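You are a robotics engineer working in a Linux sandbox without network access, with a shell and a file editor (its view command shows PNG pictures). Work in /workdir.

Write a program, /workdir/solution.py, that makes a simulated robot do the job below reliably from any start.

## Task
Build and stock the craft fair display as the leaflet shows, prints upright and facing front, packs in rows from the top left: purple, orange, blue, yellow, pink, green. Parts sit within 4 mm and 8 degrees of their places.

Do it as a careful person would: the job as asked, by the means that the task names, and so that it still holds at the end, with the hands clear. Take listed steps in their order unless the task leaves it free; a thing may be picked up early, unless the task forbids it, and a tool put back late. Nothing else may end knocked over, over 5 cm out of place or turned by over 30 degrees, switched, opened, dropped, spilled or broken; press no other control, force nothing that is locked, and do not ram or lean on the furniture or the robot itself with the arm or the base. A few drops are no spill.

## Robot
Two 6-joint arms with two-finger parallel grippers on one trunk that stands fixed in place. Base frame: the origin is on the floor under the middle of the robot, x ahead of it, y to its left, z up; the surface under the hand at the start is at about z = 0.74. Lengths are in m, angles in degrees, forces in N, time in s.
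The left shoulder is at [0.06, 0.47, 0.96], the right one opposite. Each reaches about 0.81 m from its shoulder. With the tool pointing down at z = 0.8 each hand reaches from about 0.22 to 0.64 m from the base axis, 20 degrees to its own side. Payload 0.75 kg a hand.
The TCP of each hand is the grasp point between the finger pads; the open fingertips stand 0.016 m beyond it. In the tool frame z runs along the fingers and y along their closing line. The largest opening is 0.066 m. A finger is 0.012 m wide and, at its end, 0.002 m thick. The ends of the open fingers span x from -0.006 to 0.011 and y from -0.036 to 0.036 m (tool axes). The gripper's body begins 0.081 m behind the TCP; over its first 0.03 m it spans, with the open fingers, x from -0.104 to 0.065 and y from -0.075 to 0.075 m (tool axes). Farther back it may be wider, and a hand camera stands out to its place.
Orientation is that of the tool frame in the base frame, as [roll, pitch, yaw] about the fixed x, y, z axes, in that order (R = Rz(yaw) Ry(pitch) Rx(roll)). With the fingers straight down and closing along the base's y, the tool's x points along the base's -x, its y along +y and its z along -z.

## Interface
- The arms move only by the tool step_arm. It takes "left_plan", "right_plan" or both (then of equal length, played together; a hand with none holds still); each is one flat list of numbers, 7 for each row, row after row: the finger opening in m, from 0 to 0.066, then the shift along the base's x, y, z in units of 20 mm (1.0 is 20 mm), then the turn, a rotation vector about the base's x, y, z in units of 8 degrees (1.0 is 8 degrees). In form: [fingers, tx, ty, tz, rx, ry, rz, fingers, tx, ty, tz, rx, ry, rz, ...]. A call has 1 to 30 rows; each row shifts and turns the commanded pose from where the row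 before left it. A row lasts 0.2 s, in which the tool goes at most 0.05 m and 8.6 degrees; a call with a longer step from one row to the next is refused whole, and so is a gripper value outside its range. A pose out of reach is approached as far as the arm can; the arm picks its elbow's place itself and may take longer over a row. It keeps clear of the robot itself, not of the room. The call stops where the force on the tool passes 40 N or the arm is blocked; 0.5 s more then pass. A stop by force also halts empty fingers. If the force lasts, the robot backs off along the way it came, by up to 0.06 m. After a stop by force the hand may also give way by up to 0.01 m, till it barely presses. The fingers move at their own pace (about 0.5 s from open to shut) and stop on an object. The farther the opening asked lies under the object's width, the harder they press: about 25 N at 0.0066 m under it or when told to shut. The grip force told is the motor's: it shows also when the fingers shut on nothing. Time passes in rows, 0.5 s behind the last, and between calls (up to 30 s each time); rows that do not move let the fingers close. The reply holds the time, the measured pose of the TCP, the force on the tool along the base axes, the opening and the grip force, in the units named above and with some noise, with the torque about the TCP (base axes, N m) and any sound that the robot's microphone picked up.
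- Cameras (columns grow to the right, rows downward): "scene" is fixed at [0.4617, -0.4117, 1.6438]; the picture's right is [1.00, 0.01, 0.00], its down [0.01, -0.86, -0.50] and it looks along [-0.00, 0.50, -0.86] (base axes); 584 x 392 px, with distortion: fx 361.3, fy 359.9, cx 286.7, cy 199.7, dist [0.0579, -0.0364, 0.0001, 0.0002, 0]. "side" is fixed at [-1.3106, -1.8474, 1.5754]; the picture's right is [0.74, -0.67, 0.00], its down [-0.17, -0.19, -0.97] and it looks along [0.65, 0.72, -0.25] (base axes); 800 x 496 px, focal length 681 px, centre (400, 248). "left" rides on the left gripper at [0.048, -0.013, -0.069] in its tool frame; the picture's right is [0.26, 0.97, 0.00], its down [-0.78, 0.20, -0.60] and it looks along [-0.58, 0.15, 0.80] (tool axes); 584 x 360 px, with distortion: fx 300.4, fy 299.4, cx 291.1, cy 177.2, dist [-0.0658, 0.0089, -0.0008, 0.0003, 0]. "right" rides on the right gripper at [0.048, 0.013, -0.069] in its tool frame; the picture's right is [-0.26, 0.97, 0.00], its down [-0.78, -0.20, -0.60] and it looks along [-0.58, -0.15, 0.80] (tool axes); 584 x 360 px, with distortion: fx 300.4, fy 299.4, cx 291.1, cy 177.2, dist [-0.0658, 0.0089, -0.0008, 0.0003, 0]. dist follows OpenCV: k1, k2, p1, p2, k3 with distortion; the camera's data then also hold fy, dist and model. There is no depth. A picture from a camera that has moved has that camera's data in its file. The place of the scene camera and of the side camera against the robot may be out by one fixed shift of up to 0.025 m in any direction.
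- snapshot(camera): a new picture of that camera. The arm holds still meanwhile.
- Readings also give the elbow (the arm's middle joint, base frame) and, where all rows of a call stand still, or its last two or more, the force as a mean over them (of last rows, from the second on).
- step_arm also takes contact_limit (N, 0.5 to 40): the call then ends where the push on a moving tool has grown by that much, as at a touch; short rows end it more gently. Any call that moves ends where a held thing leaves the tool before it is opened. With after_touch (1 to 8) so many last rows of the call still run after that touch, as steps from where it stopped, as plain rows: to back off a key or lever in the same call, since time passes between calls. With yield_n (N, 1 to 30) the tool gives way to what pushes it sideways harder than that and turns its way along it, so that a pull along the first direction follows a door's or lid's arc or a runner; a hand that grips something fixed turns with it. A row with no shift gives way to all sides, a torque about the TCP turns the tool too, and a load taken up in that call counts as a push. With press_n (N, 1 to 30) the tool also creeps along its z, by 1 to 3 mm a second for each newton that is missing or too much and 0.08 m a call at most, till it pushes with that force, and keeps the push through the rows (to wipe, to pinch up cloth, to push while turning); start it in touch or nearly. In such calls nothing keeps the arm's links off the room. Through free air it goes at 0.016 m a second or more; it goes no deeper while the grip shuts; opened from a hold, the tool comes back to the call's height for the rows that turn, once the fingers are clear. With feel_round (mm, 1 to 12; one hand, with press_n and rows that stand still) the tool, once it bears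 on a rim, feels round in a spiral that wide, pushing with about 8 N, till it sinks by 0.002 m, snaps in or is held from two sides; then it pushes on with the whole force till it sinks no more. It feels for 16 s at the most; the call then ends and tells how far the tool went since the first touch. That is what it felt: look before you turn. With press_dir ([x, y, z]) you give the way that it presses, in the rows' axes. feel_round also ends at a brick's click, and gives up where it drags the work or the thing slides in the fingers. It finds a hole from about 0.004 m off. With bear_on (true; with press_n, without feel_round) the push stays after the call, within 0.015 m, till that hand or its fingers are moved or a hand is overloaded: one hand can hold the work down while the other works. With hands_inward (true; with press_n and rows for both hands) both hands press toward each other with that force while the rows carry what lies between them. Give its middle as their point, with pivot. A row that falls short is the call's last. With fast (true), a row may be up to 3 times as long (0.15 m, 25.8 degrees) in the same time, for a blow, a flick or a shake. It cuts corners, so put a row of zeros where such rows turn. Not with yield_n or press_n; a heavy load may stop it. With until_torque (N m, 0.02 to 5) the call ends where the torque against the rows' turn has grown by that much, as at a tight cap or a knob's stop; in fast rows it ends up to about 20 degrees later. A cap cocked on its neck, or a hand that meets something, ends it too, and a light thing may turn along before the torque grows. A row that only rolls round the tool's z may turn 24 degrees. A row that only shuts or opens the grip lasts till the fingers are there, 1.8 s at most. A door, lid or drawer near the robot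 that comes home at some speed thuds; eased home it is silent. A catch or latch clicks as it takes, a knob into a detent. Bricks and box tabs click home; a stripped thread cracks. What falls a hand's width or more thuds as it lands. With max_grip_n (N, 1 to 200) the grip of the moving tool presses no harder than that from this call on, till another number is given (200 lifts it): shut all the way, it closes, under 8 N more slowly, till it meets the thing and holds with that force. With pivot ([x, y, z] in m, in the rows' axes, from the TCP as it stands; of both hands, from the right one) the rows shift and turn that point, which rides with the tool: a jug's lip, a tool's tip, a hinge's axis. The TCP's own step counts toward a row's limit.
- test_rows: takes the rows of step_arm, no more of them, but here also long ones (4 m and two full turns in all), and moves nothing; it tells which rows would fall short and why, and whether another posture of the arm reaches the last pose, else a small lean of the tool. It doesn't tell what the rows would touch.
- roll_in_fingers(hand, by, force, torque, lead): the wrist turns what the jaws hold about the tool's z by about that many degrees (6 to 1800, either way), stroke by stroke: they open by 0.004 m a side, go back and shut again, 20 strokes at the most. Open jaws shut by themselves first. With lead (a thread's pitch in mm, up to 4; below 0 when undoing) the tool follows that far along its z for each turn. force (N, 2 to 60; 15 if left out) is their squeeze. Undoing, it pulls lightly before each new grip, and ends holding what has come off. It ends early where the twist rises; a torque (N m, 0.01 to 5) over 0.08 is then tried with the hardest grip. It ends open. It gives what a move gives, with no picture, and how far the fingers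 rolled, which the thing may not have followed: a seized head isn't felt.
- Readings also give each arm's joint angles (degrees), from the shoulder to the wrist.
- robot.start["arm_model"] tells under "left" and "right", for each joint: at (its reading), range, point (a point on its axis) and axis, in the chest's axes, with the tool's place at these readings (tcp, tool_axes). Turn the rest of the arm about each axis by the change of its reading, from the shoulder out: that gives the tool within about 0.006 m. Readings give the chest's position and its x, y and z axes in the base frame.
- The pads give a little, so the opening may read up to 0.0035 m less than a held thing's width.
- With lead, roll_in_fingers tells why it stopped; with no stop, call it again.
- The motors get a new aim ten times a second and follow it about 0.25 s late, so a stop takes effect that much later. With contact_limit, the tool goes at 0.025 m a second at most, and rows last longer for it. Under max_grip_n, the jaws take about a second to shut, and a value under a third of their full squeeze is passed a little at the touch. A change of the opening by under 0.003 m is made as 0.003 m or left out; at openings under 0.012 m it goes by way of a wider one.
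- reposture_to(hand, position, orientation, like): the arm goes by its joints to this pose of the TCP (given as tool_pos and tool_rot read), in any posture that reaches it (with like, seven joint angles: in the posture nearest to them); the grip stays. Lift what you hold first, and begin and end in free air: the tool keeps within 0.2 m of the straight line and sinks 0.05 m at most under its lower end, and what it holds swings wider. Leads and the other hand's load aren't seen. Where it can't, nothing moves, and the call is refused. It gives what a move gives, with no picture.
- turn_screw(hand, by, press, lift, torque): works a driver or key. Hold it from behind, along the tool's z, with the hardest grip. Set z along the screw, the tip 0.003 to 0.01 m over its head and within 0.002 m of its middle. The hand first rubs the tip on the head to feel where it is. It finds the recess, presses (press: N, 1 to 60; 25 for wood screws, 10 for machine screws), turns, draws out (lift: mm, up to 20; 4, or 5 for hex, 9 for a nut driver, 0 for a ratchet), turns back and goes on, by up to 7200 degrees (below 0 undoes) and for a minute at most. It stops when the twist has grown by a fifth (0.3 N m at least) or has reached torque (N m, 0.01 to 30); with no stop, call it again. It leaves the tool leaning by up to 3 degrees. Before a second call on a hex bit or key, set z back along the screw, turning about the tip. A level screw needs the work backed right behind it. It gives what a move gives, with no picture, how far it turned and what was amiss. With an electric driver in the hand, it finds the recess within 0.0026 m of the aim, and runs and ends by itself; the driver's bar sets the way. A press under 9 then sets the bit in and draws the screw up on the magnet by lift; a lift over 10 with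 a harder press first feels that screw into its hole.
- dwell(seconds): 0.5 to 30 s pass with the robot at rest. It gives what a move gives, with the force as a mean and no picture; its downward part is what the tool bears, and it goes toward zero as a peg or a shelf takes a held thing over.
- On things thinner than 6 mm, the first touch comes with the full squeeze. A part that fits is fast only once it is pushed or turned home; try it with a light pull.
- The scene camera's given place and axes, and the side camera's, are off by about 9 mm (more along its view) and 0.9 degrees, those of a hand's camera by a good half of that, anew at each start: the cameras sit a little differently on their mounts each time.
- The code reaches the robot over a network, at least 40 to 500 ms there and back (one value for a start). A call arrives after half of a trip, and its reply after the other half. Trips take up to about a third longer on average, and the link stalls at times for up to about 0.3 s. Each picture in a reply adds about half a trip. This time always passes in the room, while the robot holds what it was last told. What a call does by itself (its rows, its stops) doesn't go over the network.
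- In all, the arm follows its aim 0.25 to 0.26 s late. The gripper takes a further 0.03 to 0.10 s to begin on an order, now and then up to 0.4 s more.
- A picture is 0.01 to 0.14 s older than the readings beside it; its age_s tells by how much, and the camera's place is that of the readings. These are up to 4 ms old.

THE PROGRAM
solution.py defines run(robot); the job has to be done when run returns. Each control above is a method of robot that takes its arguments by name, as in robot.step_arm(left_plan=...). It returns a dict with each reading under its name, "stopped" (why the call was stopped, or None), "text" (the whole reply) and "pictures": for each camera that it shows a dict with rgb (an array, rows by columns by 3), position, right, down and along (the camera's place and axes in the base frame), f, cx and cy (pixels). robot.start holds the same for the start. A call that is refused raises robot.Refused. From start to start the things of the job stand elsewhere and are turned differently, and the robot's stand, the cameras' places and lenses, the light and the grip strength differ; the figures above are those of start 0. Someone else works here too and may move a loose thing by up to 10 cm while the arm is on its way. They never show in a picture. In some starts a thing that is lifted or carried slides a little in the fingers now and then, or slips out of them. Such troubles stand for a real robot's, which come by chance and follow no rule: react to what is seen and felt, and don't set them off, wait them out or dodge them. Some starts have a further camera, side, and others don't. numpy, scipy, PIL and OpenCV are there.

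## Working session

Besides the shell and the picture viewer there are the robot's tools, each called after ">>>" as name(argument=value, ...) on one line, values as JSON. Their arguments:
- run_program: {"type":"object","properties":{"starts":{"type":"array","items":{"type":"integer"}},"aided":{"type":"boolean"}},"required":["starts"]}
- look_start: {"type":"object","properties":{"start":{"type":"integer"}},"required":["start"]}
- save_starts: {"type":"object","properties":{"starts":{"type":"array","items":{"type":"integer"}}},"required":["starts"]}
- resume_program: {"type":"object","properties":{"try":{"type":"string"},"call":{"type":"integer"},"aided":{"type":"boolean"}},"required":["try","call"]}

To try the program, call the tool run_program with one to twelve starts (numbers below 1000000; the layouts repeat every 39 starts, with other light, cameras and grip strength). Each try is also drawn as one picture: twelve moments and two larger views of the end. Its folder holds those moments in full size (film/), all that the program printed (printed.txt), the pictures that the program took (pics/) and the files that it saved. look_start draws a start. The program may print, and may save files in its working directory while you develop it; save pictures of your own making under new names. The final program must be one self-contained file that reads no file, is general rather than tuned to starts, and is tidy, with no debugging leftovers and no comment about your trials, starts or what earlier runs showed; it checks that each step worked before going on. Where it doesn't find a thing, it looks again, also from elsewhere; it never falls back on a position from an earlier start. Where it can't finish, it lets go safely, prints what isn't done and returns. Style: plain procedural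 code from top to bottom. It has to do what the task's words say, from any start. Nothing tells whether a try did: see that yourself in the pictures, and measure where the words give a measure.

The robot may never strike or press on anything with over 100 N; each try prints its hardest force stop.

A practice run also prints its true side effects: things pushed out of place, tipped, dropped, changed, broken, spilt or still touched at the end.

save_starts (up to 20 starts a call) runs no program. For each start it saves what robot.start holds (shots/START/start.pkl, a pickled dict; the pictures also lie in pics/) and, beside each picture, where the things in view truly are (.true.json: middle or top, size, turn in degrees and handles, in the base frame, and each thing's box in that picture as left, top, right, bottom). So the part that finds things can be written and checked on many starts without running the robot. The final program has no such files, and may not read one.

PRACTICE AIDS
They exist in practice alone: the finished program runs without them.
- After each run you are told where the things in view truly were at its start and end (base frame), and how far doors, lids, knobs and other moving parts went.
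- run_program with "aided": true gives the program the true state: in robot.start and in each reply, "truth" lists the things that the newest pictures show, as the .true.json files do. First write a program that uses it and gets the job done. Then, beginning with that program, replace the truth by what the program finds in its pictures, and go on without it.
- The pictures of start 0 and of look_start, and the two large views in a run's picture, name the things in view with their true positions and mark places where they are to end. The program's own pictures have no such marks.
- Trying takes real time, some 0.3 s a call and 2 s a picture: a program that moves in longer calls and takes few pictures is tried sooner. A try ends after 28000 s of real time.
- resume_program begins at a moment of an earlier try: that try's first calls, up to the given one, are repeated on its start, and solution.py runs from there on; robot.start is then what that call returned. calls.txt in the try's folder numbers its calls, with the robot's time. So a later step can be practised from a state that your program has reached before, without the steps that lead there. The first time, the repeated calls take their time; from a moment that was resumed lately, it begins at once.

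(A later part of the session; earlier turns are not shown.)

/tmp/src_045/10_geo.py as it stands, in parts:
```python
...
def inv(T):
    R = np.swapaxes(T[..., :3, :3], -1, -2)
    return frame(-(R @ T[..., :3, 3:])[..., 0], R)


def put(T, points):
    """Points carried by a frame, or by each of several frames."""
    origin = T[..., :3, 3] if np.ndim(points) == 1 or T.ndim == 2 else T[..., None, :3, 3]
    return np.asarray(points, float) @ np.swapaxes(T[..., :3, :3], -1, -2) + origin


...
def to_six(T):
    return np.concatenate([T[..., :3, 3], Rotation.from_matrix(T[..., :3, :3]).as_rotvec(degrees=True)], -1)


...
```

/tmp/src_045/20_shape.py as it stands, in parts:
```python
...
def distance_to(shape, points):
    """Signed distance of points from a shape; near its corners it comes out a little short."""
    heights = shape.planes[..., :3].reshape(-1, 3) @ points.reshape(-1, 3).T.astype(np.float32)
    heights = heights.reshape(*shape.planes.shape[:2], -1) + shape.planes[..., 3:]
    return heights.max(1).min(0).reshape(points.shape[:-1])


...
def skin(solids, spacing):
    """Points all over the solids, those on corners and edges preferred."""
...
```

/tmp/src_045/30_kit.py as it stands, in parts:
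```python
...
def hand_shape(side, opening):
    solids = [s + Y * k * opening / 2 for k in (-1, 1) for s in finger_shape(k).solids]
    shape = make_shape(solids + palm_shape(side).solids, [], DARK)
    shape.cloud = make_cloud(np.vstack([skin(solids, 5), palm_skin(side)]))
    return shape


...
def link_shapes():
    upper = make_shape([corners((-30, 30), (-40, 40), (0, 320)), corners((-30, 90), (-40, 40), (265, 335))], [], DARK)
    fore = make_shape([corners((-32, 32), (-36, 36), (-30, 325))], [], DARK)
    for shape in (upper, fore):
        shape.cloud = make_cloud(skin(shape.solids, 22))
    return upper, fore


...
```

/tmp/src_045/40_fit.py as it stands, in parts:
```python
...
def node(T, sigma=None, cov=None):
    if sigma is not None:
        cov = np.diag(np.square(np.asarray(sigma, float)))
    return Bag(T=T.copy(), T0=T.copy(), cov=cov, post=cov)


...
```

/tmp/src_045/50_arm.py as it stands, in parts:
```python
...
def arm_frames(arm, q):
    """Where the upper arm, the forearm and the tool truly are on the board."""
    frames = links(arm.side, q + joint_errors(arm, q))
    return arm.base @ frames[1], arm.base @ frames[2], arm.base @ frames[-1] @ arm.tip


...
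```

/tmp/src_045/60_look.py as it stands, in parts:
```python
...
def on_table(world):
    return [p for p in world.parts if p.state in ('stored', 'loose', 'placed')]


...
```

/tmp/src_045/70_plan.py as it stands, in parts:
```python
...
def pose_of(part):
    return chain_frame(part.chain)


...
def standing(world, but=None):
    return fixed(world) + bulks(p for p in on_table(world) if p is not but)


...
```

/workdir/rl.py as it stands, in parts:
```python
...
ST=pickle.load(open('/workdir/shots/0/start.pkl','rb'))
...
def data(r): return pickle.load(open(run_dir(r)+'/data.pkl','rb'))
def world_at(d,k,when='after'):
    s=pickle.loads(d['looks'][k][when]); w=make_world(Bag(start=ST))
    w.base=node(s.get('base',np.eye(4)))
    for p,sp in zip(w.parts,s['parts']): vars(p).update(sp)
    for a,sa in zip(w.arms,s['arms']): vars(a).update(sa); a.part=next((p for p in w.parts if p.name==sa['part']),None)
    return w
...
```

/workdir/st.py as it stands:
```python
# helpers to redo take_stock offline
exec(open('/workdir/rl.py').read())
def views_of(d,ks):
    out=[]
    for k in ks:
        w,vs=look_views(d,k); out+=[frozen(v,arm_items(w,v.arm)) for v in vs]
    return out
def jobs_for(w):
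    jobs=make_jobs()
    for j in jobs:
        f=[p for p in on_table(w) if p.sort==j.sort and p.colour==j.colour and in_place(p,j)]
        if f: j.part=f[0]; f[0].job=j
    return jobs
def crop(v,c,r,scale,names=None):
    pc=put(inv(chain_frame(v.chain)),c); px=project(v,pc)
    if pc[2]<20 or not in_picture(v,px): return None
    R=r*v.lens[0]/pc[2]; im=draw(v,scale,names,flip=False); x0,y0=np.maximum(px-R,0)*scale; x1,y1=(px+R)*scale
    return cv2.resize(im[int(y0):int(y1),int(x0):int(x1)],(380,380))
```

```bash
cd /workdir && grep -v "play n" runs/045_start171/log.txt | sed -n '/DO_JOB top shelf/,/DO_JOB sign/p' | grep -v "look#\|side [12] placed" | cut -c1-210 | head -90
```

```text
 257.8 DO_JOB top shelf real 640
 257.8 PICK_UP shelf 1 left cost 21.8 lean0 sink0 w20 p[ 0  0 15] a[ 0.   -0.5  -0.87] c[ 0.   -0.87  0.5 ] real 642
 265.1        shelf 1 loose 0.96/199 at [-61.1 312.   -0.5  -0.1   2.9   0. ] moved [-1.5  0.  -0.7  0.3  2.6 -0.2] [  0. -44. -44. -44.]
 272.2 PUT_IN left lean0 sink0 w20 p[ 0  0 14] a[ 0.   -0.5  -0.86] c[ 0.   -0.86  0.5 ] to [28.  0. 69.] real 660
 281.5        shelf 1 held 0.82/349 at [  4.4   2.3 124.4   0.8  -1.6   0.7] moved [ 0.4  0.3  0.4  0.  -1.3  0.3] slip [ 1.2  0.1 -1.2  1.2 -0.3  0.5] [  0. -71. -71. -71.]
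 300.7        shelf 1 held 0.95/321 at [28.1  1.6 79.5 -0.4 -0.1  0.4] moved [-0.2  0.1 -0.2 -0.   0.6  0.5] slip [ 1.1  0.  -1.2  1.  -0.1 -0.2] [  0. -90. -90. -90.]
 304.5        shelf 1 held 0.79/343 at [ 27.8   0.7 108.   -0.4  -0.2   0.4] moved [-0.3 -0.  -0.2  0.2  0.1 -0.1] slip [ 1.   0.1 -1.1  0.9 -0.2 -0.2] [   0. -103. -103. -103.]
 320.8        shelf 1 held 0.96/326 at [29.  -1.6 79.2 -0.5 -0.6 -0.2] moved [ 0.2 -0.1  0.2  0.   0.3  0.1] slip [ 1.1 -0.  -1.2  0.7 -0.  -0.3] [   0. -112. -112. -112.]
 325.0        shelf 1 held 0.80/349 at [ 28.5  -4.3 109.5  -0.7  -1.   -0.7] moved [-0.1  0.3  0.4  0.1  0.1 -0.1] slip [ 1.  -0.  -1.1  0.6 -0.2 -0.3] [   0. -118. -118. -118.]
 341.5        shelf 1 held 0.94/319 at [28.9  2.  78.7 -0.3 -0.4  0. ] moved [ 0.6 -0.1  0.4 -0.   0.2  0.2] slip [ 1.  -0.  -1.1  0.6  0.  -0.6] [   0. -123. -123. -123.]
 345.6        shelf 1 held 0.79/336 at [ 27.9   1.  101.3  -0.5  -0.1  -0.4] moved [ 0.2  0.4  0.2  0.1  0.1 -0.1] slip [ 0.9 -0.  -1.1  0.4 -0.1 -0.6] [   0. -126. -126. -126.]
 363.1        shelf 1 held 0.96/318 at [29.1  1.4 78.7 -0.5 -0.6 -0.3] moved [ 0.1 -0.3  0.5 -0.  -0.1 -0.1] slip [ 1.  -0.1 -1.1  0.5  0.1 -0.4] [   0. -128. -128. -128.]
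 367.0 SETBACK in put_in the shelf 1 does not go in
 367.0 SETBACK in do_job the shelf 1 does not go in
 367.0 GET_CLEAR  real 908
 368.7 DO_JOB top shelf real 911
 368.7 PUT_IN left lean0 sink0 w20 p[ 0  0 14] a[-0.01 -0.5  -0.87] c[-0.01 -0.87  0.5 ] to [28.  0. 69.] real 911
 371.9        shelf 1 held 0.94/264 at [  6.8  -2.  123.5   0.    0.1   0. ] moved [ 0.3 -0.1  0.4  0.1  0.  -0.1] slip [ 1.  -0.  -1.1  0.4 -0.  -0.3] [   0. -130. -130. -130.]
 388.1        shelf 1 held 0.93/326 at [28.1 -0.5 78.3 -0.  -0.4  0.1] moved [ 0.  -0.1  0.2  0.1 -0.1  0.1] slip [ 1.  -0.1 -1.1  0.5  0.  -0.3] [   0. -131. -131. -131.]
 392.2        shelf 1 held 0.88/351 at [ 27.5   0.1 103.    0.   -0.9   0.2] moved [ 0.4 -0.4  0.2  0.2 -0.6 -0.1] slip [ 0.1  0.2  0.7  0.8 -0.4 -0. ] [   0. -132. -132. -132.]
 410.5        shelf 1 held 0.94/324 at [29.4 -1.1 79.1 -0.6 -0.3 -0.1] moved [ 0.3  0.   2.5 -0.2  0.4  0. ] slip [ 1.  -0.1 -1.1  0.5 -0.  -0.3] [   0. -132. -132. -132.]
 414.5        shelf 1 held 0.86/347 at [ 30.2  -3.4 107.4  -0.9  -0.7  -0.4] moved [-0.1  0.1  0.5  0.1  0.1 -0. ] slip [ 1.1 -0.1 -1.2  0.4 -0.1 -0.3] [   0. -132. -132. -132.]
 432.4        shelf 1 held 0.94/321 at [28.9 -0.2 78.2 -0.1 -0.3 -0.2] moved [ 0.1 -0.2  0.   0.  -0.2 -0. ] slip [ 1.  -0.1 -1.1  0.5  0.  -0.2] [   0. -133. -133. -133.]
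 436.1        shelf 1 held 0.80/351 at [ 29.8  -3.2 121.3  -0.5  -1.6  -0.8] moved [-0.1  0.2  0.2  0.1  0.  -0.1] slip [ 1.  -0.1 -1.1  0.4 -0.  -0.2] [   0. -133. -133. -133.]
 456.1        shelf 1 held 0.96/323 at [29.2 -0.9 78.4 -0.3 -0.7 -0.1] moved [ 0.3 -0.2  0.2  0.1 -0.1 -0. ] slip [ 1.  -0.1 -1.1  0.5  0.  -0.1] [   0. -133. -133. -133.]
 460.1 SETBACK in put_in the shelf 1 does not go in
 460.1 SETBACK in do_job the shelf 1 does not go in
 460.1 GET_CLEAR  real 1164
 461.8 DO_JOB top shelf real 1167
 461.8 PUT_IN left lean0 sink0 w20 p[ 0  0 14] a[-0.01 -0.5  -0.87] c[-0.   -0.87  0.5 ] to [28.  0. 69.] real 1167
 465.1        shelf 1 held 0.87/349 at [ 16.1  -2.7 114.8  -0.1   0.3  -0.5] moved [ 0.1 -0.2  0.   0.2  0.3 -0.1] slip [ 0.9 -0.  -0.9  0.2 -0.1 -0.2] [   0. -133. -133. -133.]
 481.2        shelf 1 held 0.96/323 at [28.3 -0.1 78.5 -0.4 -0.7 -0.1] moved [ 0.1 -0.3  0.5 -0.1 -0.3  0.2] slip [ 1.  -0.1 -1.   0.5  0.  -0.2] [   0. -133. -133. -133.]
 484.9        shelf 1 held 0.81/350 at [ 29.5  -2.3 111.7  -0.6  -0.8  -0.4] moved [-0.1  0.2  0.1  0.4  0.3 -0.1] slip [ 0.8 -0.  -0.8  0.2 -0.3 -0.3] [   0. -133. -133. -133.]
 504.6        shelf 1 held 0.96/320 at [28.8  0.  78.5 -0.5 -0.8 -0.1] moved [ 0.3 -0.6  0.3 -0.3 -0.4  0.1] slip [ 1.  -0.1 -1.   0.5  0.  -0.2] [   0. -133. -133. -133.]
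 508.4        shelf 1 held 0.88/342 at [ 28.1  -0.2 103.3  -0.5  -0.6  -0.5] moved [ 0.1 -0.1  0.2  0.  -0.  -0.1] slip [ 0.9 -0.  -0.9  0.4 -0.1 -0.2] [   0. -133. -133. -133.]
 525.1        shelf 1 held 0.96/323 at [28.9 -0.2 78.3 -0.3 -0.7 -0.1] moved [ 0.2 -0.8  0.4 -0.  -0.1  0.1] slip [ 0.9 -0.1 -1.   0.5  0.  -0.3] [   0. -133. -133. -133.]
 528.9        shelf 1 held 0.83/351 at [ 28.2  -3.2 109.   -0.5  -0.7  -0.6] moved [-0.3  0.1  0.   0.2  0.2  0. ] slip [ 0.8 -0.  -0.9  0.3 -0.1 -0.3] [   0. -133. -133. -133.]
 544.8        shelf 1 held 0.97/323 at [28.7  1.1 78.2 -0.3 -0.9 -0.2] moved [ 0.2 -0.5  0.3 -0.1 -0.3  0. ] slip [ 0.9 -0.1 -1.   0.5 -0.  -0.2] [   0. -133. -133. -133.]
 548.7 SETBACK in put_in the shelf 1 does not go in
 548.7 SETBACK in do_job the shelf 1 does not go in
 548.7 GET_CLEAR  real 1395
 550.8 DO_JOB top shelf real 1397
 550.8 PUT_BACK  real 1397
 550.8 PUT_IN left lean0 sink0 w20 p[ 0  0 14] a[-0.01 -0.5  -0.87] c[-0.   -0.87  0.5 ] to [-160.  313.    0.] real 1398
 550.8   SHORT left 13.8
 550.8   SHORT left 11.4
 565.1        shelf 1 held 1.00/271 at [-159.4  312.3   28.5   -0.5   -0.2    0.3] moved [-0.1  0.1 -0.3  0.1 -0.1 -0.1] slip [ 0.8 -0.  -0.7  0.5 -0.2 -0. ] [   0. -133. -133. -133.]
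 573.8        shelf 1 held 1.00/261 at [-159.5  312.8    0.1    0.1   -0.3   -0.1] moved [-0.3 -0.1 -0.2  0.3  0.  -0.1] slip [ 0.8 -0.  -0.7  0.4 -0.5  0. ] [   0. -133. -133. -133.]
 578.6        shelf 1 loose 1.00/237 at [-159.7  312.2    0.1   -0.1    0.5   -0.1] moved [-0.2 -0.6  0.  -0.1  0.8 -0. ] [   0. -133. -133. -133.]
 578.6 TAKE_STOCK
 591.6   stock 5s []
 591.6         shelf 1 loose [-159.5  312.3   -0.2] [-0.5 -0.3 -0. ]
 591.6         spray loose [-158.8 -139.5   -1.1] [ -0.4  -0.3 -62.6]
 591.6 DO_JOB top shelf real 1473
 591.6 PICK_UP shelf 1 left cost 18.9 lean0 sink0 w20 p[ 0  0 15] a[ 0.   -0.5  -0.87] c[ 0.   -0.87  0.5 ] real 1474
 599.6        shelf 1 loose 0.96/228 at [-160.1  312.     0.5   -0.3    1.8   -0. ] moved [-0.6 -0.3  0.7  0.   2.3  0. ] [   0. -133. -133. -133.]
 610.1 PUT_IN left lean0 sink0 w20 p[ 0  0 16] a[ 0.   -0.5  -0.87] c[ 0.   -0.87  0.5 ] to [28.  0. 69.] real 1495
 610.1   SHORT left 0.6
 619.1        shelf 1 held 0.93/349 at [ 14.9   2.3 117.    1.2  -1.7   1.6] moved [ 0.5  0.1  0.1  0.2 -1.   0.3] slip [-0.9 -0.   0.6  1.  -0.3  0.2] [   0. -133. -133. -133.]
 638.3        shelf 1 held 0.94/320 at [28.2 -1.2 76.7 -0.4 -0.6 -0.1] moved [-0.1  0.1  0.1 -0.1 -0.2  0.2] slip [-0.9 -0.   0.6  1.1 -0.1  0.3] [   0. -133. -133. -133.]
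 642.1        shelf 1 held 0.93/343 at [ 29.5  -3.1 112.3  -0.9  -1.4   0.1] moved [-0.2  0.1  0.2  0.1  0.1  0. ] slip [-0.9 -0.   0.7  1.  -0.1  0.2] [   0. -133. -133. -133.]
 661.5        shelf 1 held 0.95/318 at [28.1  2.5 76.3 -0.1 -0.2  0. ] moved [ 0.4  0.1  0.1 -0.  -0.1  0.1] slip [-0.9 -0.   0.6  1.1 -0.   0.2] [   0. -133. -133. -133.]
 665.5        shelf 1 held 0.93/350 at [ 28.4  -0.6 119.9  -0.9  -1.1  -0.5] moved [-0.2  0.1  0.2  0.1  0.2 -0.1] slip [-0.8 -0.   0.6  0.9 -0.1  0.1] [   0. -133. -133. -133.]
 684.8        shelf 1 held 0.93/319 at [28.2  0.9 76.9 -0.4 -0.3  0. ] moved [-0.   0.   0.1  0.  -0.2  0.1] slip [-0.8 -0.   0.7  1.  -0.1  0.1] [   0. -133. -133. -133.]
 688.9        shelf 1 held 0.91/338 at [ 28.6  -1.7 111.   -0.7  -0.7  -0.2] moved [-0.6  0.2 -0.1  0.1  0.2  0. ] slip [-0.9 -0.   0.7  0.9 -0.1  0.1] [   0. -133. -133. -133.]
 705.7        shelf 1 held 0.94/317 at [28.6 -1.  76.4 -0.4 -0.7 -0.2] moved [ 0.3 -0.2  0.4 -0.  -0.1  0.1] slip [-0.8 -0.1  0.6  1.   0.   0.1] [   0. -133. -133. -133.]
 709.7 SETBACK in put_in the shelf 1 does not go in
 709.7 SETBACK in do_job the shelf 1 does not go in
 709.7 GET_CLEAR  real 1753
 710.8 DO_JOB top shelf real 1755
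 710.8 PUT_IN left lean0 sink0 w20 p[ 0  0 16] a[-0.02 -0.5  -0.87] c[ 0.   -0.87  0.5 ] to [28.  0. 69.] real 1755
 713.0        shelf 1 held 0.98/264 at [  2.5   0.3 116.3   0.3   0.8  -0.5] moved [ 0.1 -0.1 -2.3  0.   0.5 -0.2] slip [-2.1 -0.1  3.   0.4 -0.1  0.1] [   0. -133. -133. -133.]
 734.9        shelf 1 held 0.97/328 at [28.5  0.5 73.3  0.1 -0.8 -0.1] moved [-0.2  0.3 -0.   0.4 -0.2  0.1] slip [-2.1 -0.1  3.   0.5 -0.3  0.1] [   0. -133. -133. -133.]
 738.9        shelf 1 held 0.86/359 at [ 31.9  -1.4 117.2  -0.6  -1.8  -0.5] moved [-0.4  0.5 -0.3  0.2  0.2 -0.1] slip [-2.  -0.   2.8  0.4 -0.4  0.1] [   0. -133. -133. -133.]
 760.9        shelf 1 held 0.93/332 at [28.4 -0.1 73.8 -0.5 -0.6 -0. ] moved [ 0.3 -0.3  0.1 -0.3 -0.   0.1] slip [-2.1 -0.1  3.   0.5 -0.   0.1] [   0. -133. -133. -133.]
 764.8        shelf 1 held 0.92/326 at [ 30.8  -2.4 123.4  -1.3  -1.6  -0.5] moved [-0.2  0.2  0.2  0.1  0.1 -0. ] slip [-2.1 -0.1  3.   0.3 -0.1  0. ] [   0. -133. -133. -133.]
 785.8        shelf 1 held 0.93/332 at [28.9  0.3 73.8 -0.7 -0.7 -0.2] moved [-0.  -0.1  0.1 -0.1 -0.1  0.2] slip [-2.1 -0.1  3.   0.4  0.1 -0. ] [   0. -133. -133. -133.]
 789.6        shelf 1 held 0.79/357 at [ 27.4   0.5 104.9  -0.6  -0.4  -0.4] moved [-0.1  0.1  0.4  0.1 -0.   0. ] slip [-2.1 -0.   3.1  0.4  0.   0. ] [   0. -133. -133. -133.]
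 808.0        shelf 1 held 0.95/335 at [27.8  1.8 73.4 -0.4 -0.7  0.1] moved [-0.  -0.1  0.4  0.  -0.   0.3] slip [-2.1 -0.1  3.   0.5  0.1 -0.2] [   0. -133. -133. -133.]
 815.3        shelf 1 placed 0.87/265 at [28.1 -0.  68.9 -0.1 -0.3 -0. ] moved [ 0.2  1.7 -4.2  0.2 -0.   0.1] [   0. -133. -133. -133.]
 815.3 DO_JOB sign real 1992
```

```bash
cd /workdir && awk '$1>281 && $1<305' runs/045_start171/log.txt | cut -c1-200; OMP_NUM_THREADS=1 python - <<'EOF'
exec(open('st.py').read())
d=data('045_start171')
for n,(name,kw,rep,t) in enumerate(d['calls']):
    if 285<rep.get('clock',0)<301 and name=='step_arm': print(n+1,rep['clock'],rep['left_tool_pos'],rep['left_joint angles'],rep['left_elbow'],np.reshape(kw['left_plan'],(-1,7))[:,1:].sum(0).round(2))
print([ (j['range']) for j in ST['arm_model']['left']['joints']] if 'joints' in ST['arm_model']['left'] else ST['arm_model']['left'])
EOF
```

```text
 281.5     play n147 l 21 at [  3.8  10.1 143.8] miss [0.9 1.8 1.6] dq [ 0.07 -0.15 -0.26 -1.02  0.31  0.82] w 19.1 F [-4.2  2.5  1.2]
 281.5     play n147 r 36 at [-100.9  -65.2  114. ] miss [ 0.2 -1.3 -2.4] dq [-0.12 -0.12  0.68 -0.02 -0.61 -0.01] w 65.9 F [1.3 1.3 1.9]
 281.5   look#27 n149 2.4s known 0.96/986 r [-0.  -0.1 -0.1 -0.   0.1 -0. ] l [-0.2 -0.1 -0.1  0.   0.  -0.1]
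 281.5        shelf 1 held 0.82/349 at [  4.4   2.3 124.4   0.8  -1.6   0.7] moved [ 0.4  0.3  0.4  0.  -1.3  0.3] slip [ 1.2  0.1 -1.2  1.2 -0.3  0.5] [  0. -71. -71. -71.]
 281.5        side 2 placed 0.50/20 at [ 0.5 85.4  2.8  0.  -0.   0. ] moved [0. 0. 0. 0. 0. 0.]
 281.5        side 1 placed 0.90/93 at [  0.4 -85.4   2.9   0.2  -0.2  -0.1] moved [ 0.2 -0.2  0.1 -0.1 -0.1  0. ]
 286.1     play n150 l 4 at [ 29.4   9.7 117.5] miss [1.  1.8 1.3] dq [-0.12 -1.4   2.55 -0.05 -1.46 -0.35] w 19.1 F [-10.3   6.6  -0.4]
 287.1     play n151 l 1 at [ 28.2   7.7 114.6] miss [-0.3 -0.3 -0.6] dq [ 0.06 -0.27  0.64 -0.04 -0.41 -0.17] w 19.1 F [ 2.9 -1.6  0.7]
 288.4     play n152 l 2 at [ 28.6   9.2 106.1] miss [ 0.   1.2 -3.1] dq [-0.04 -0.18  0.88 -0.11 -0.52 -0.33] w 19.1 F [ 2.6 -2.   1.3]
 289.5     play n153 l 1 at [ 27.9   8.4 102.3] miss [-0.6  0.4 -0.9] dq [-0.04 -0.31  0.81  0.21 -0.35 -0.03] w 19.1 F [ 2.9 -1.7  0.3]
 290.7     play n154 l 1 at [ 28.3   7.9 104.7] miss [-0.2 -0.1  2.4] dq [-0.05 -0.09 -0.23  0.21  0.33 -0.23] w 19.1 F [-9.2  5.8  0. ]
 292.4     play n155 l 4 at [30.2  5.1 99. ] miss [ 1.7 -2.9  7.8] dq [ 0.14 -0.11 -1.09 -0.03  0.2   0.01] w 19.1 F [ 2.1 -0.3 10.1]
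 293.9     play n156 l 3 at [ 29.1   8.1 101.5] miss [ 2.1 -2.3 10.3] dq [ 0.03 -0.5  -0.74  0.17  0.15 -0.07] w 19.1 F [ 8.8 -5.2 -0.7]
 296.6     play n157 l 9 at [28.8  8.3 98.7] miss [ 2.5 -2.3  7.5] dq [ 0.1   0.58 -2.53 -0.34  1.17  0.78] w 19.1 F [ 0.3 -0.2  4.4]
 298.1     play n158 l 3 at [29.4  7.3 99.1] miss [ 3.4 -3.1  7.9] dq [ 0.05  0.52 -2.35 -0.01  0.7   0.08] w 19.1 F [13.1 -8.3  1.3]
 300.7     play n159 l 9 at [28.3  9.7 98.8] miss [ 2.7 -1.3  7.6] dq [-0.01  0.1  -1.55 -0.17  0.65  0.19] w 19.1 F [-9.7  6.   2.3]
 300.7   look#28 n161 1.8s known 0.97/977 r [ 0.3  0.5 -0.1  0.   0.   0. ] l [-0.1  0.1  0.1 -0.  -0.2 -0.1]
 300.7        shelf 1 held 0.95/321 at [28.1  1.6 79.5 -0.4 -0.1  0.4] moved [-0.2  0.1 -0.2 -0.   0.6  0.5] slip [ 1.1  0.  -1.2  1.  -0.1 -0.2] [  0. -90. -90. -90.]
 300.7        side 2 placed 0.70/23 at [ 0.3 85.6  2.7 -0.3  0.  -0.1] moved [-0.2  0.2 -0.2 -0.3  0.  -0.2]
 300.7        side 1 placed 0.87/94 at [  0.6 -85.4   2.8  -0.1  -0.2  -0.1] moved [ 0.2  0.  -0.2 -0.4 -0.  -0. ]
 304.5     play n162 l 3 at [ 28.1   9.  127.3] miss [-0.1 -0.8  4.6] dq [ 0.05 -0.43  0.06  0.05  0.02  0.31] w 19.1 F [ 6.5 -4.6 -2.8]
 304.5   look#29 n164 2.3s known 0.94/1016 r [ 0.1  0.3 -0.1  0.1  0.   0. ] l [ 0.   0.2  0.1 -0.1 -0.1  0.1]
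 304.5        shelf 1 held 0.79/343 at [ 27.8   0.7 108.   -0.4  -0.2   0.4] moved [-0.3 -0.  -0.2  0.2  0.1 -0.1] slip [ 1.   0.1 -1.1  0.9 -0.2 -0.2] [   0. -103. -103. -103.]
 304.5        side 2 placed 0.63/35 at [ 0.  85.4  2.5 -0.1  0.2 -0.1] moved [-0.3 -0.2 -0.1  0.2  0.2  0. ]
 304.5        side 1 placed 0.91/101 at [  0.4 -85.4   2.7  -0.2   0.1  -0.1] moved [-0.2  0.  -0.1 -0.1  0.3  0. ]
150 286.1 [0.5704, 0.0604, 0.8629] [31.8, 64.0, 0.0, 26.1, 24.3, 74.3, 118.0] [0.311, 0.314, 1.038] [ 1.29  0.01 -1.34 -0.09  0.2   0.01]
151 287.1 [0.5692, 0.0584, 0.8599] [32.0, 64.9, 0.0, 24.7, 24.3, 75.0, 118.0] [0.3118, 0.313, 1.0329] [-0.13 -0.17 -0.1   0.01  0.03 -0.07]
152 288.4 [0.5695, 0.0599, 0.8514] [31.9, 65.1, 0.0, 25.9, 24.4, 73.9, 117.3] [0.3121, 0.3129, 1.0319] [ 0.09  0.14 -0.47  0.02  0.02  0.02]
153 289.5 [0.5688, 0.0591, 0.8476] [31.9, 65.2, 0.0, 26.6, 24.9, 73.3, 117.2] [0.3121, 0.3129, 1.0319] [-0.09 -0.16 -0.19 -0.02  0.   -0.04]
154 290.7 [0.5692, 0.0586, 0.8499] [31.9, 65.5, 0.0, 25.6, 24.9, 73.9, 116.9] [0.3131, 0.3128, 1.0299] [ 0.06 -0.    0.16  0.01 -0.07 -0.04]
155 292.4 [0.571, 0.0558, 0.8443] [32.0, 65.7, 0.0, 26.3, 24.9, 72.2, 116.2] [0.3131, 0.3122, 1.0289] [ 0.    0.01 -0.83  0.03  0.04  0.04]
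156 293.9 [0.5698, 0.0588, 0.8468] [31.8, 63.8, 0.0, 29.6, 25.3, 70.8, 115.4] [0.3112, 0.314, 1.0389] [ 0.17  0.1   1.16 -0.16 -0.2   0.02]
157 296.6 [0.5696, 0.059, 0.844] [31.9, 64.4, 0.0, 28.8, 24.9, 71.3, 116.0] [0.3121, 0.3131, 1.0359] [-0.23 -0.02 -0.97  0.14  0.18 -0.03]
158 298.1 [0.5701, 0.058, 0.8444] [31.9, 64.1, 0.0, 29.5, 25.2, 70.6, 115.3] [0.3112, 0.3141, 1.0382] [ 0.18  0.01  0.96 -0.14 -0.18  0.02]
159 300.7 [0.569, 0.0605, 0.8441] [31.8, 63.4, 0.0, 30.8, 25.2, 70.4, 115.1] [0.3109, 0.315, 1.0409] [-0.22  0.01 -0.96  0.14  0.18 -0.03]
{'at': [42.48, 14.77, 0.0, 82.75, -0.04, 83.35, 42.2], 'range': [[-175.0, 175.0], [-104.0, 70.0], [0.0, 0.0], [2.0, 178.0], [-175.0, 175.0], [-105.0, 126.0], [-175.0, 175.0]], 'point': [[0.06, 0.47, -0.048], [0.06, 0.47, 0.0], [0.06, 0.47, 0.0], [0.1589, 0.3794, 0.2749], [0.3051, 0.2455, 0.2487], [0.3782, 0.1786, 0.2357], [0.3771, 0.1797, 0.1309]], 'axis': [[0.0, 0.0, -1.0], [0.6754, 0.7375, 0.0], [0.0, 0.0, 0.0], [0.6754, 0.7375, 0.0], [-0.7311, 0.6696, 0.1308], [0.6754, 0.7374, 0.0008], [0.0107, -0.0108, 0.9999]], 'slides': [False, False, False, False, False, False, False], 'tcp': [0.3762, 0.1807, 0.0359], 'tool_axes': [[-0.9999, 0.0042, 0.0099], [0.0043, 0.9999, 0.0107], [-0.0099, 0.0108, -0.9999]]}
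```

```bash
cd /workdir && cat src/50_arm.py
```

```text
# ---------------------------------------------------------------- the arms: kinematics and their errors
# q is always as the motors read it. The pictures tell where the shoulder stands on the board,
# and how the true joints and the true tool differ from the readings.

SHOULDER, ELBOW, FOREARM, WRIST_TO_TCP = np.array([60, -470, 960]), np.array([59.5, 0, 300]), 300, 199.8
JOINTS = [(2, 0 * Z), (1, 0 * Z), (1, ELBOW), (2, FOREARM * Z), (1, 0 * Z), (2, 0 * Z)]
LOW, HIGH = np.array([-170, -95, 22, -165, 13, -168]), np.array([170, 66, 165, 165, 120, 168])
MOUNTS = {'left': [47.82, -12.71, -69.54, -31.16, -23.97, 72.44], 'right': [47.92, 12.8, -69.62, -25.68, -33.36, 100.79]}
ERROR_SIZES = np.r_[18, 18, 5, 0.15, 0.15, 1.5, spread(1.2, 0.25), 1.5, 1, 1, 3, 2.5, 3, 0.01, 0.3, 0.3, 1, 1, 0.01]
UNMODELLED = np.diag(np.square(spread(0.35, 0.08)))


def links(side, q):
    """The frames of the six joints and of the tool, from the shoulder."""
    frames = [np.eye(4)]
    for j, (axis, step) in enumerate(JOINTS):
        frames.append(frames[-1] @ frame(step) @ spin(axis, q[..., j] * (side if axis == 2 else 1)))
    return frames[1:] + [frames[-1] @ frame(WRIST_TO_TCP * Z)]


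def solve_joints(side, T):
    """Joints that bring the tool to T, from the shoulder; beyond its reach the arm is stretched."""
    wrist = T[..., :3, 3] - WRIST_TO_TCP * T[..., :3, 2]
    upper, crook = length(ELBOW), np.arctan2(ELBOW[0], ELBOW[2])
    bend = np.arccos(np.clip((length(wrist) ** 2 - upper ** 2 - FOREARM ** 2) / (2 * upper * FOREARM), -1, 1))
    lift = (np.arctan2(length(wrist[..., :2]), wrist[..., 2]) - crook
            - np.arctan2(FOREARM * np.sin(bend), upper + FOREARM * np.cos(bend)))
    q1, q2, q3 = np.degrees([np.arctan2(wrist[..., 1], wrist[..., 0]), lift, bend + crook])
    M = spin(1, -q2 - q3) @ spin(2, -q1) @ T
    q4, q5, q6 = np.degrees([np.arctan2(M[..., 1, 2], M[..., 0, 2]), np.arccos(np.clip(M[..., 2, 2], -1, 1)),
                             np.arctan2(M[..., 2, 1], -M[..., 2, 0])])
    return np.stack([side * q1, q2, q3, side * q4, q5, side * q6], -1)


def leverage(side, q):
    """The lever of the hand's weight about each joint, in half metres."""
    frames = links(side, q)
    weight = put(frames[-1], -100 * Z)
    return np.stack([np.cross(F[..., :3, axis], F[..., :3, 3] - weight)[..., 2] * (side if axis == 2 else 1)
                     for F, (axis, _) in zip(frames, JOINTS)], -1) / 500


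def error_model(arm, errors):
    """The errors are those of the shoulder's place, of the tool, of the joints' zeros, and the joints' sag."""
    return dict(side=arm.side, errors=errors, base=arm.first_base @ from_six(errors[:6]), tip=from_six(errors[6:12]),
                rest=np.zeros(6))


def joint_errors(arm, q):
    return arm.errors[12:18] + arm.errors[18:] * leverage(arm.side, q) + arm.rest


def arm_frames(arm, q):
    """Where the upper arm, the forearm and the tool truly are on the board."""
    frames = links(arm.side, q + joint_errors(arm, q))
    return arm.base @ frames[1], arm.base @ frames[2], arm.base @ frames[-1] @ arm.tip


def tool_at(arm, q):
    return arm_frames(arm, q)[2]


def joints_for(arm, T):
    q = solve_joints(arm.side, inv(arm.base) @ T @ inv(arm.tip))
    return q - joint_errors(arm, q - arm.errors[12:18])


def take_pose(arm, T):
    """Take in a reading of the tool's pose in the robot's frame."""
    q = solve_joints(arm.side, inv(arm.shoulder) @ T)
    arm.q, arm.rest = q, arm.rest * np.exp(-length(q - arm.q) / 40)
    arm.node.T = tool_at(arm, q)


def place_arm(arm, base):
    """Begin to learn the arm's errors afresh, from a rough place of its shoulder."""
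    arm.first_base, arm.fixes, arm.cov = base, [], np.diag(ERROR_SIZES ** 2)
    vars(arm).update(error_model(arm, np.zeros(24)))
    arm.node.T = tool_at(arm, arm.q)


def doubt_tool(arm):
    tools = np.array([tool_at(Bag(**error_model(arm, arm.errors + step)), arm.q) for step in 0.01 * np.eye(25, 24)])
    J = to_six(inv(tools[24]) @ tools[:24]).T * 100
    arm.node.T0, arm.node.cov = arm.node.T, J @ arm.cov @ J.T + UNMODELLED


def learn_errors(arm):
    """Keep what a fit has found out about the tool's pose, and fit the arm's errors to all such findings."""
    n, prior = arm.node, np.linalg.inv(arm.node.cov)
    found = np.linalg.inv(np.linalg.inv(n.post) - 0.999 * prior)
    arm.fixes.append((arm.q, inv(n.T), found @ prior @ to_six(inv(n.T) @ n.T0),
                      np.linalg.inv(np.linalg.cholesky(found + UNMODELLED))))
    q, back, shift, weight = map(np.array, zip(*(arm.fixes[:8] + arm.fixes[8:][-60:])))

    def misfit(errors):
        miss = np.einsum('kij,kj->ki', weight, to_six(back @ tool_at(Bag(**error_model(arm, errors)), q)) + shift)
        return np.r_[(miss / (1 + length(miss)[:, None] ** 2 / 25) ** 0.25).ravel(), errors / ERROR_SIZES]

    result = least_squares(misfit, arm.errors, x_scale=ERROR_SIZES, ftol=1e-2, max_nfev=20)
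    vars(arm).update(error_model(arm, result.x), cov=np.linalg.inv(result.jac.T @ result.jac))
    arm.rest = joints_for(arm, n.T) - arm.q


def read_tool(reply, name):
    R = Rotation.from_euler('xyz', reply[name + '_tool_rot'], degrees=True).as_matrix()
    return frame(np.array(reply[name + '_tool_pos']) * 1000, R)


def nearest_turn(columns):
    U, _, V = np.linalg.svd(np.column_stack(columns))
    return U @ V


def read_camera(picture):
    return frame(np.array(picture['position']) * 1000, nearest_turn([picture[k] for k in ('right', 'down', 'along')]))


def make_arm(start, name, side):
    shoulder, model = frame(SHOULDER * [1, side, 1]), start['arm_model'][name]
    tool = frame(np.array(model['tcp']) * 1000 + SHOULDER[2] * Z, nearest_turn(model['tool_axes']))
    q = solve_joints(side, inv(shoulder) @ tool)
    arm = Bag(name=name, side=side, shoulder=shoulder, node=node(tool), q=q, plan=[q], rows=[], part=None, grip_width=None,
              aim=tool, aim_known=False, bias=np.zeros(6), biases=[np.zeros(6)], heading=np.zeros(6), opening=WIDE_OPEN,
              width=start[name + '_width'] * 1000, reading=tool, stated_mounts=[],
              mount=node(from_six(MOUNTS[name]), [3.5, 3.5, 7, 0.4, 0.4, 0.4]))
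    place_arm(arm, shoulder)
    return arm


# ---------------------------------------------------------------- moving
# Rows are queued for each arm and then played together. A joint stays short of its aim by a slack that
# depends on the way it last went, by a droop under the hand's weight, and by a bias that is learned
# from each stop in free air.

SLACK, LOADED_SLACK = np.array([0.13, 0.2, 0.35, 0.12, 0.22, 0.15]), np.array([0, 0.65, 0, 0, 0, 0])
DROOP = np.array([0, -1.25, -0.55, -0.5, -0.6, 0])


def aim_for(arm, q):
    lever = leverage(arm.side, q)
    lead = arm.bias + DROOP * lever + (SLACK + LOADED_SLACK * np.abs(lever)) * arm.heading
    return arm.shoulder @ links(arm.side, q + lead)[-1]


def add_rows(arm, path):
    for k, q in enumerate(path):
        ahead = path[min(k + 1, len(path) - 1)] - arm.plan[-1]
        arm.heading = np.where(np.abs(ahead) > 0.2 * SLACK + 0.1 * LOADED_SLACK, np.sign(ahead), arm.heading)
        aim = aim_for(arm, q)
        shift, swing = aim[:3, 3] - arm.aim[:3, 3], to_six(aim @ inv(arm.aim))[3:]
        n = int(max(length(shift) / 49, length(swing) / 8.5)) + 1
        arm.rows += [[arm.opening / 1000, *(shift / 20 / n), *(swing / 8 / n)]] * n
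        arm.plan += [q] * n
        arm.aim = aim


def pause(arm, rows):
    arm.rows += [[arm.opening / 1000, 0, 0, 0, 0, 0, 0]] * rows
    arm.plan += arm.plan[-1:] * rows


def set_opening(arm, opening, rows=0):
    arm.opening = opening
    pause(arm, rows)


def stretch_for(arm, T):
    """The joints for T, at a pinch a little beyond the limits that plans keep to, and whether they get the tool there."""
    q = np.clip(joints_for(arm, T), LOW - [4, 4, 5, 5, 8, 5], HIGH + [4, 3, 5, 5, 4, 5])
    return q, sum(gap(tool_at(arm, q), T)) < 6


def glide(arm, T, step=12):
    """Queue a straight move of the tool, in rows of about step mm, as far as the arm reaches."""
    start = tool_at(arm, arm.plan[-1])
    move = to_six(inv(start) @ T)
    n = int(max(length(move[:3]) / step, length(move[3:]) / 4)) + 1
    path, reached = stretch_for(arm, start @ from_six(np.outer(np.arange(1, n + 1) / n, move)))
    add_rows(arm, path[np.logical_and.accumulate(reached)])


def forget_push(arm):
    """Drop what the bias has taken up while the tool was held back by something."""
    arm.bias = np.median(arm.biases[-7:], 0)


def play(world, touching=()):
    """Run the queued rows. The arms in touching may bear on something. Gives the reason of a stop, or None."""
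    moving = [arm for arm in world.arms if arm.rows]
    count, stopped = max([len(arm.rows) + 1 for arm in moving], default=0), None
    for arm in moving:
        pause(arm, count - len(arm.rows))
    for first in range(0, count, 30):
        reply = world.robot.step_arm(**{arm.name + '_plan': [float(v) for row in arm.rows[first:first + 30] for v in row]
                                        for arm in moving})
        for arm in world.arms:
            arm.reading, arm.width = read_tool(reply, arm.name), reply[arm.name + '_width'] * 1000
            take_pose(arm, arm.reading)
        stopped = reply['stopped'] or ('out of reach' if 'out of reach' in reply['text'] else None)
        if stopped:
            break
    for arm in world.arms:
        free = arm.rows and all(arm is not other for other in touching)
        if (arm.rows and stopped) or (free and not arm.aim_known):
            forget_push(arm)
            arm.heading = arm.heading * (not stopped)
            arm.aim, arm.aim_known = aim_for(arm, arm.q), not stopped
        elif free:
            miss = gap(arm.node.T, tool_at(arm, arm.plan[-1]))[0]
            arm.bias = np.clip(arm.bias + min(0.7, 8 / (miss + 1)) * (arm.plan[-1] - arm.q), -6, 6)
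            if miss < 3:
                arm.biases.append(arm.bias)
        arm.plan, arm.rows = [arm.q], []
    return stopped
```

```bash
cd /workdir && cat > g25.py <<'EOF'
exec(open('st.py').read())
d=data('045_start171')
for k in (28,30,36):
    w=world_at(d,k); a=w.arms[0]; T=a.node.T
    print(k,to_six(T).round(1),a.q.round(1))
    for i,s in enumerate(hand_shape(a.side,20).solids):
        pts=put(T,skin([s],2)); out=[]
        for p in on_table(w):
            dd=distance_to(p.kind.bulk,put(inv(pose_of(p)),pts))
            if dd.min()<25: out.append((p.name,round(float(dd.min()),1),put(inv(T),pts[dd.argmin()]).round(),pts[dd.argmin()].round()))
        print('  ',i,out)
    for s,F in zip(link_shapes(),arm_frames(a,a.q)):
        pts=put(F,skin(s.solids,8)); print('   link',[round(float(distance_to(sh,put(inv(G),pts)).min())) for sh,G in standing(w)])
EOF
OMP_NUM_THREADS=1 python g25.py; OMP_NUM_THREADS=1 python rl.py 045_start171 '[28]' 2 1.5; ls runs/045_start171/film
```

```text
28 [  28.2    9.8   98.7  109.7 -110.    29.2] [ 31.8  63.5  30.7  25.1  70.5 115.2]
   0 []
   1 [('side 2', 23.7, array([-23., -16., -59.]), array([ 45.,  59., 138.]))]
   2 [('side 2', 19.1, array([-19., -17., -75.]), array([ 46.,  64., 153.]))]
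   3 [('shelf 2', 17.9, array([-1., 12., 16.]), array([16.,  3., 84.]))]
   4 []
   5 []
   6 [('side 2', 9.0, array([-18., -51., -97.]), array([ 80.,  74., 173.]))]
   7 [('side 2', 3.2, array([-38., -17., -98.]), array([ 46.,  92., 163.]))]
   8 []
   9 []
   10 [('side 2', 13.3, array([ -41.,  -16., -114.]), array([ 46., 103., 176.]))]
   11 []
   link [202, 215, 237, 398, 446, 485, 563, 485, 563, 485, 563, 258, 227, 135, 777, 388, 441, 97, 288, 203, 492, 570, 492, 570, 492, 570, 191, 210, 251, 335, 189]
   link [245, 238, 223, 259, 305, 344, 422, 344, 422, 344, 422, 222, 223, 280, 636, 176, 201, 168, 148, 74, 352, 430, 352, 430, 352, 430, 171, 194, 171, 206, 175]
30 [  28.9    6.7   98.4  109.2 -110.9   30. ] [ 32.1  64.2  29.4  24.8  70.5 114.9]
   0 []
   1 []
   2 [('side 2', 20.4, array([-19., -17., -75.]), array([ 47.,  61., 153.]))]
   3 [('shelf 2', 17.5, array([-1., 12., 16.]), array([17., -0., 84.]))]
   4 []
   5 []
   6 [('side 2', 10.0, array([-18., -13., -97.]), array([ 43.,  71., 173.]))]
   7 [('side 2', 3.4, array([-40., -17., -96.]), array([ 47.,  90., 161.]))]
   8 []
   9 []
   10 [('side 2', 12.8, array([ -41.,  -11., -114.]), array([ 41.,  99., 176.]))]
   11 []
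   link [203, 215, 234, 396, 444, 483, 561, 483, 561, 483, 561, 257, 226, 135, 775, 388, 440, 96, 290, 201, 491, 569, 491, 569, 491, 569, 189, 207, 251, 333, 186]
   link [245, 237, 223, 256, 302, 341, 419, 341, 419, 341, 419, 221, 223, 282, 633, 179, 201, 165, 149, 74, 349, 427, 349, 427, 349, 427, 171, 194, 171, 204, 175]
36 [  28.     7.7   97.8  109.9 -110.9   29.6] [ 32.2  63.5  30.7  24.3  70.  115.2]
   0 []
   1 []
   2 [('side 2', 20.8, array([-19., -17., -75.]), array([ 45.,  61., 153.]))]
   3 [('shelf 2', 16.8, array([-1., 12., 16.]), array([16.,  1., 83.]))]
   4 []
   5 []
   6 [('side 2', 10.5, array([-18., -13., -97.]), array([ 41.,  72., 173.]))]
   7 [('side 2', 4.3, array([-40., -17., -96.]), array([ 46.,  90., 161.]))]
   8 []
   9 []
   10 [('side 2', 12.5, array([ -41.,  -13., -114.]), array([ 42., 100., 176.]))]
   11 []
   link [202, 215, 237, 396, 444, 483, 561, 483, 561, 483, 561, 259, 226, 135, 775, 389, 442, 97, 286, 204, 491, 569, 491, 569, 491, 569, 191, 210, 252, 333, 189]
   link [245, 237, 223, 255, 302, 341, 419, 341, 419, 341, 419, 221, 223, 282, 633, 179, 203, 168, 143, 73, 348, 426, 348, 426, 348, 426, 171, 193, 171, 204, 175]
00_0s.png
01_67s.png
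02_110s.png
03_160s.png
04_231s.png
05_329s.png
06_456s.png
07_632s.png
08_868s.png
09_1015s.png
10_1191s.png
11_1366s.png
```

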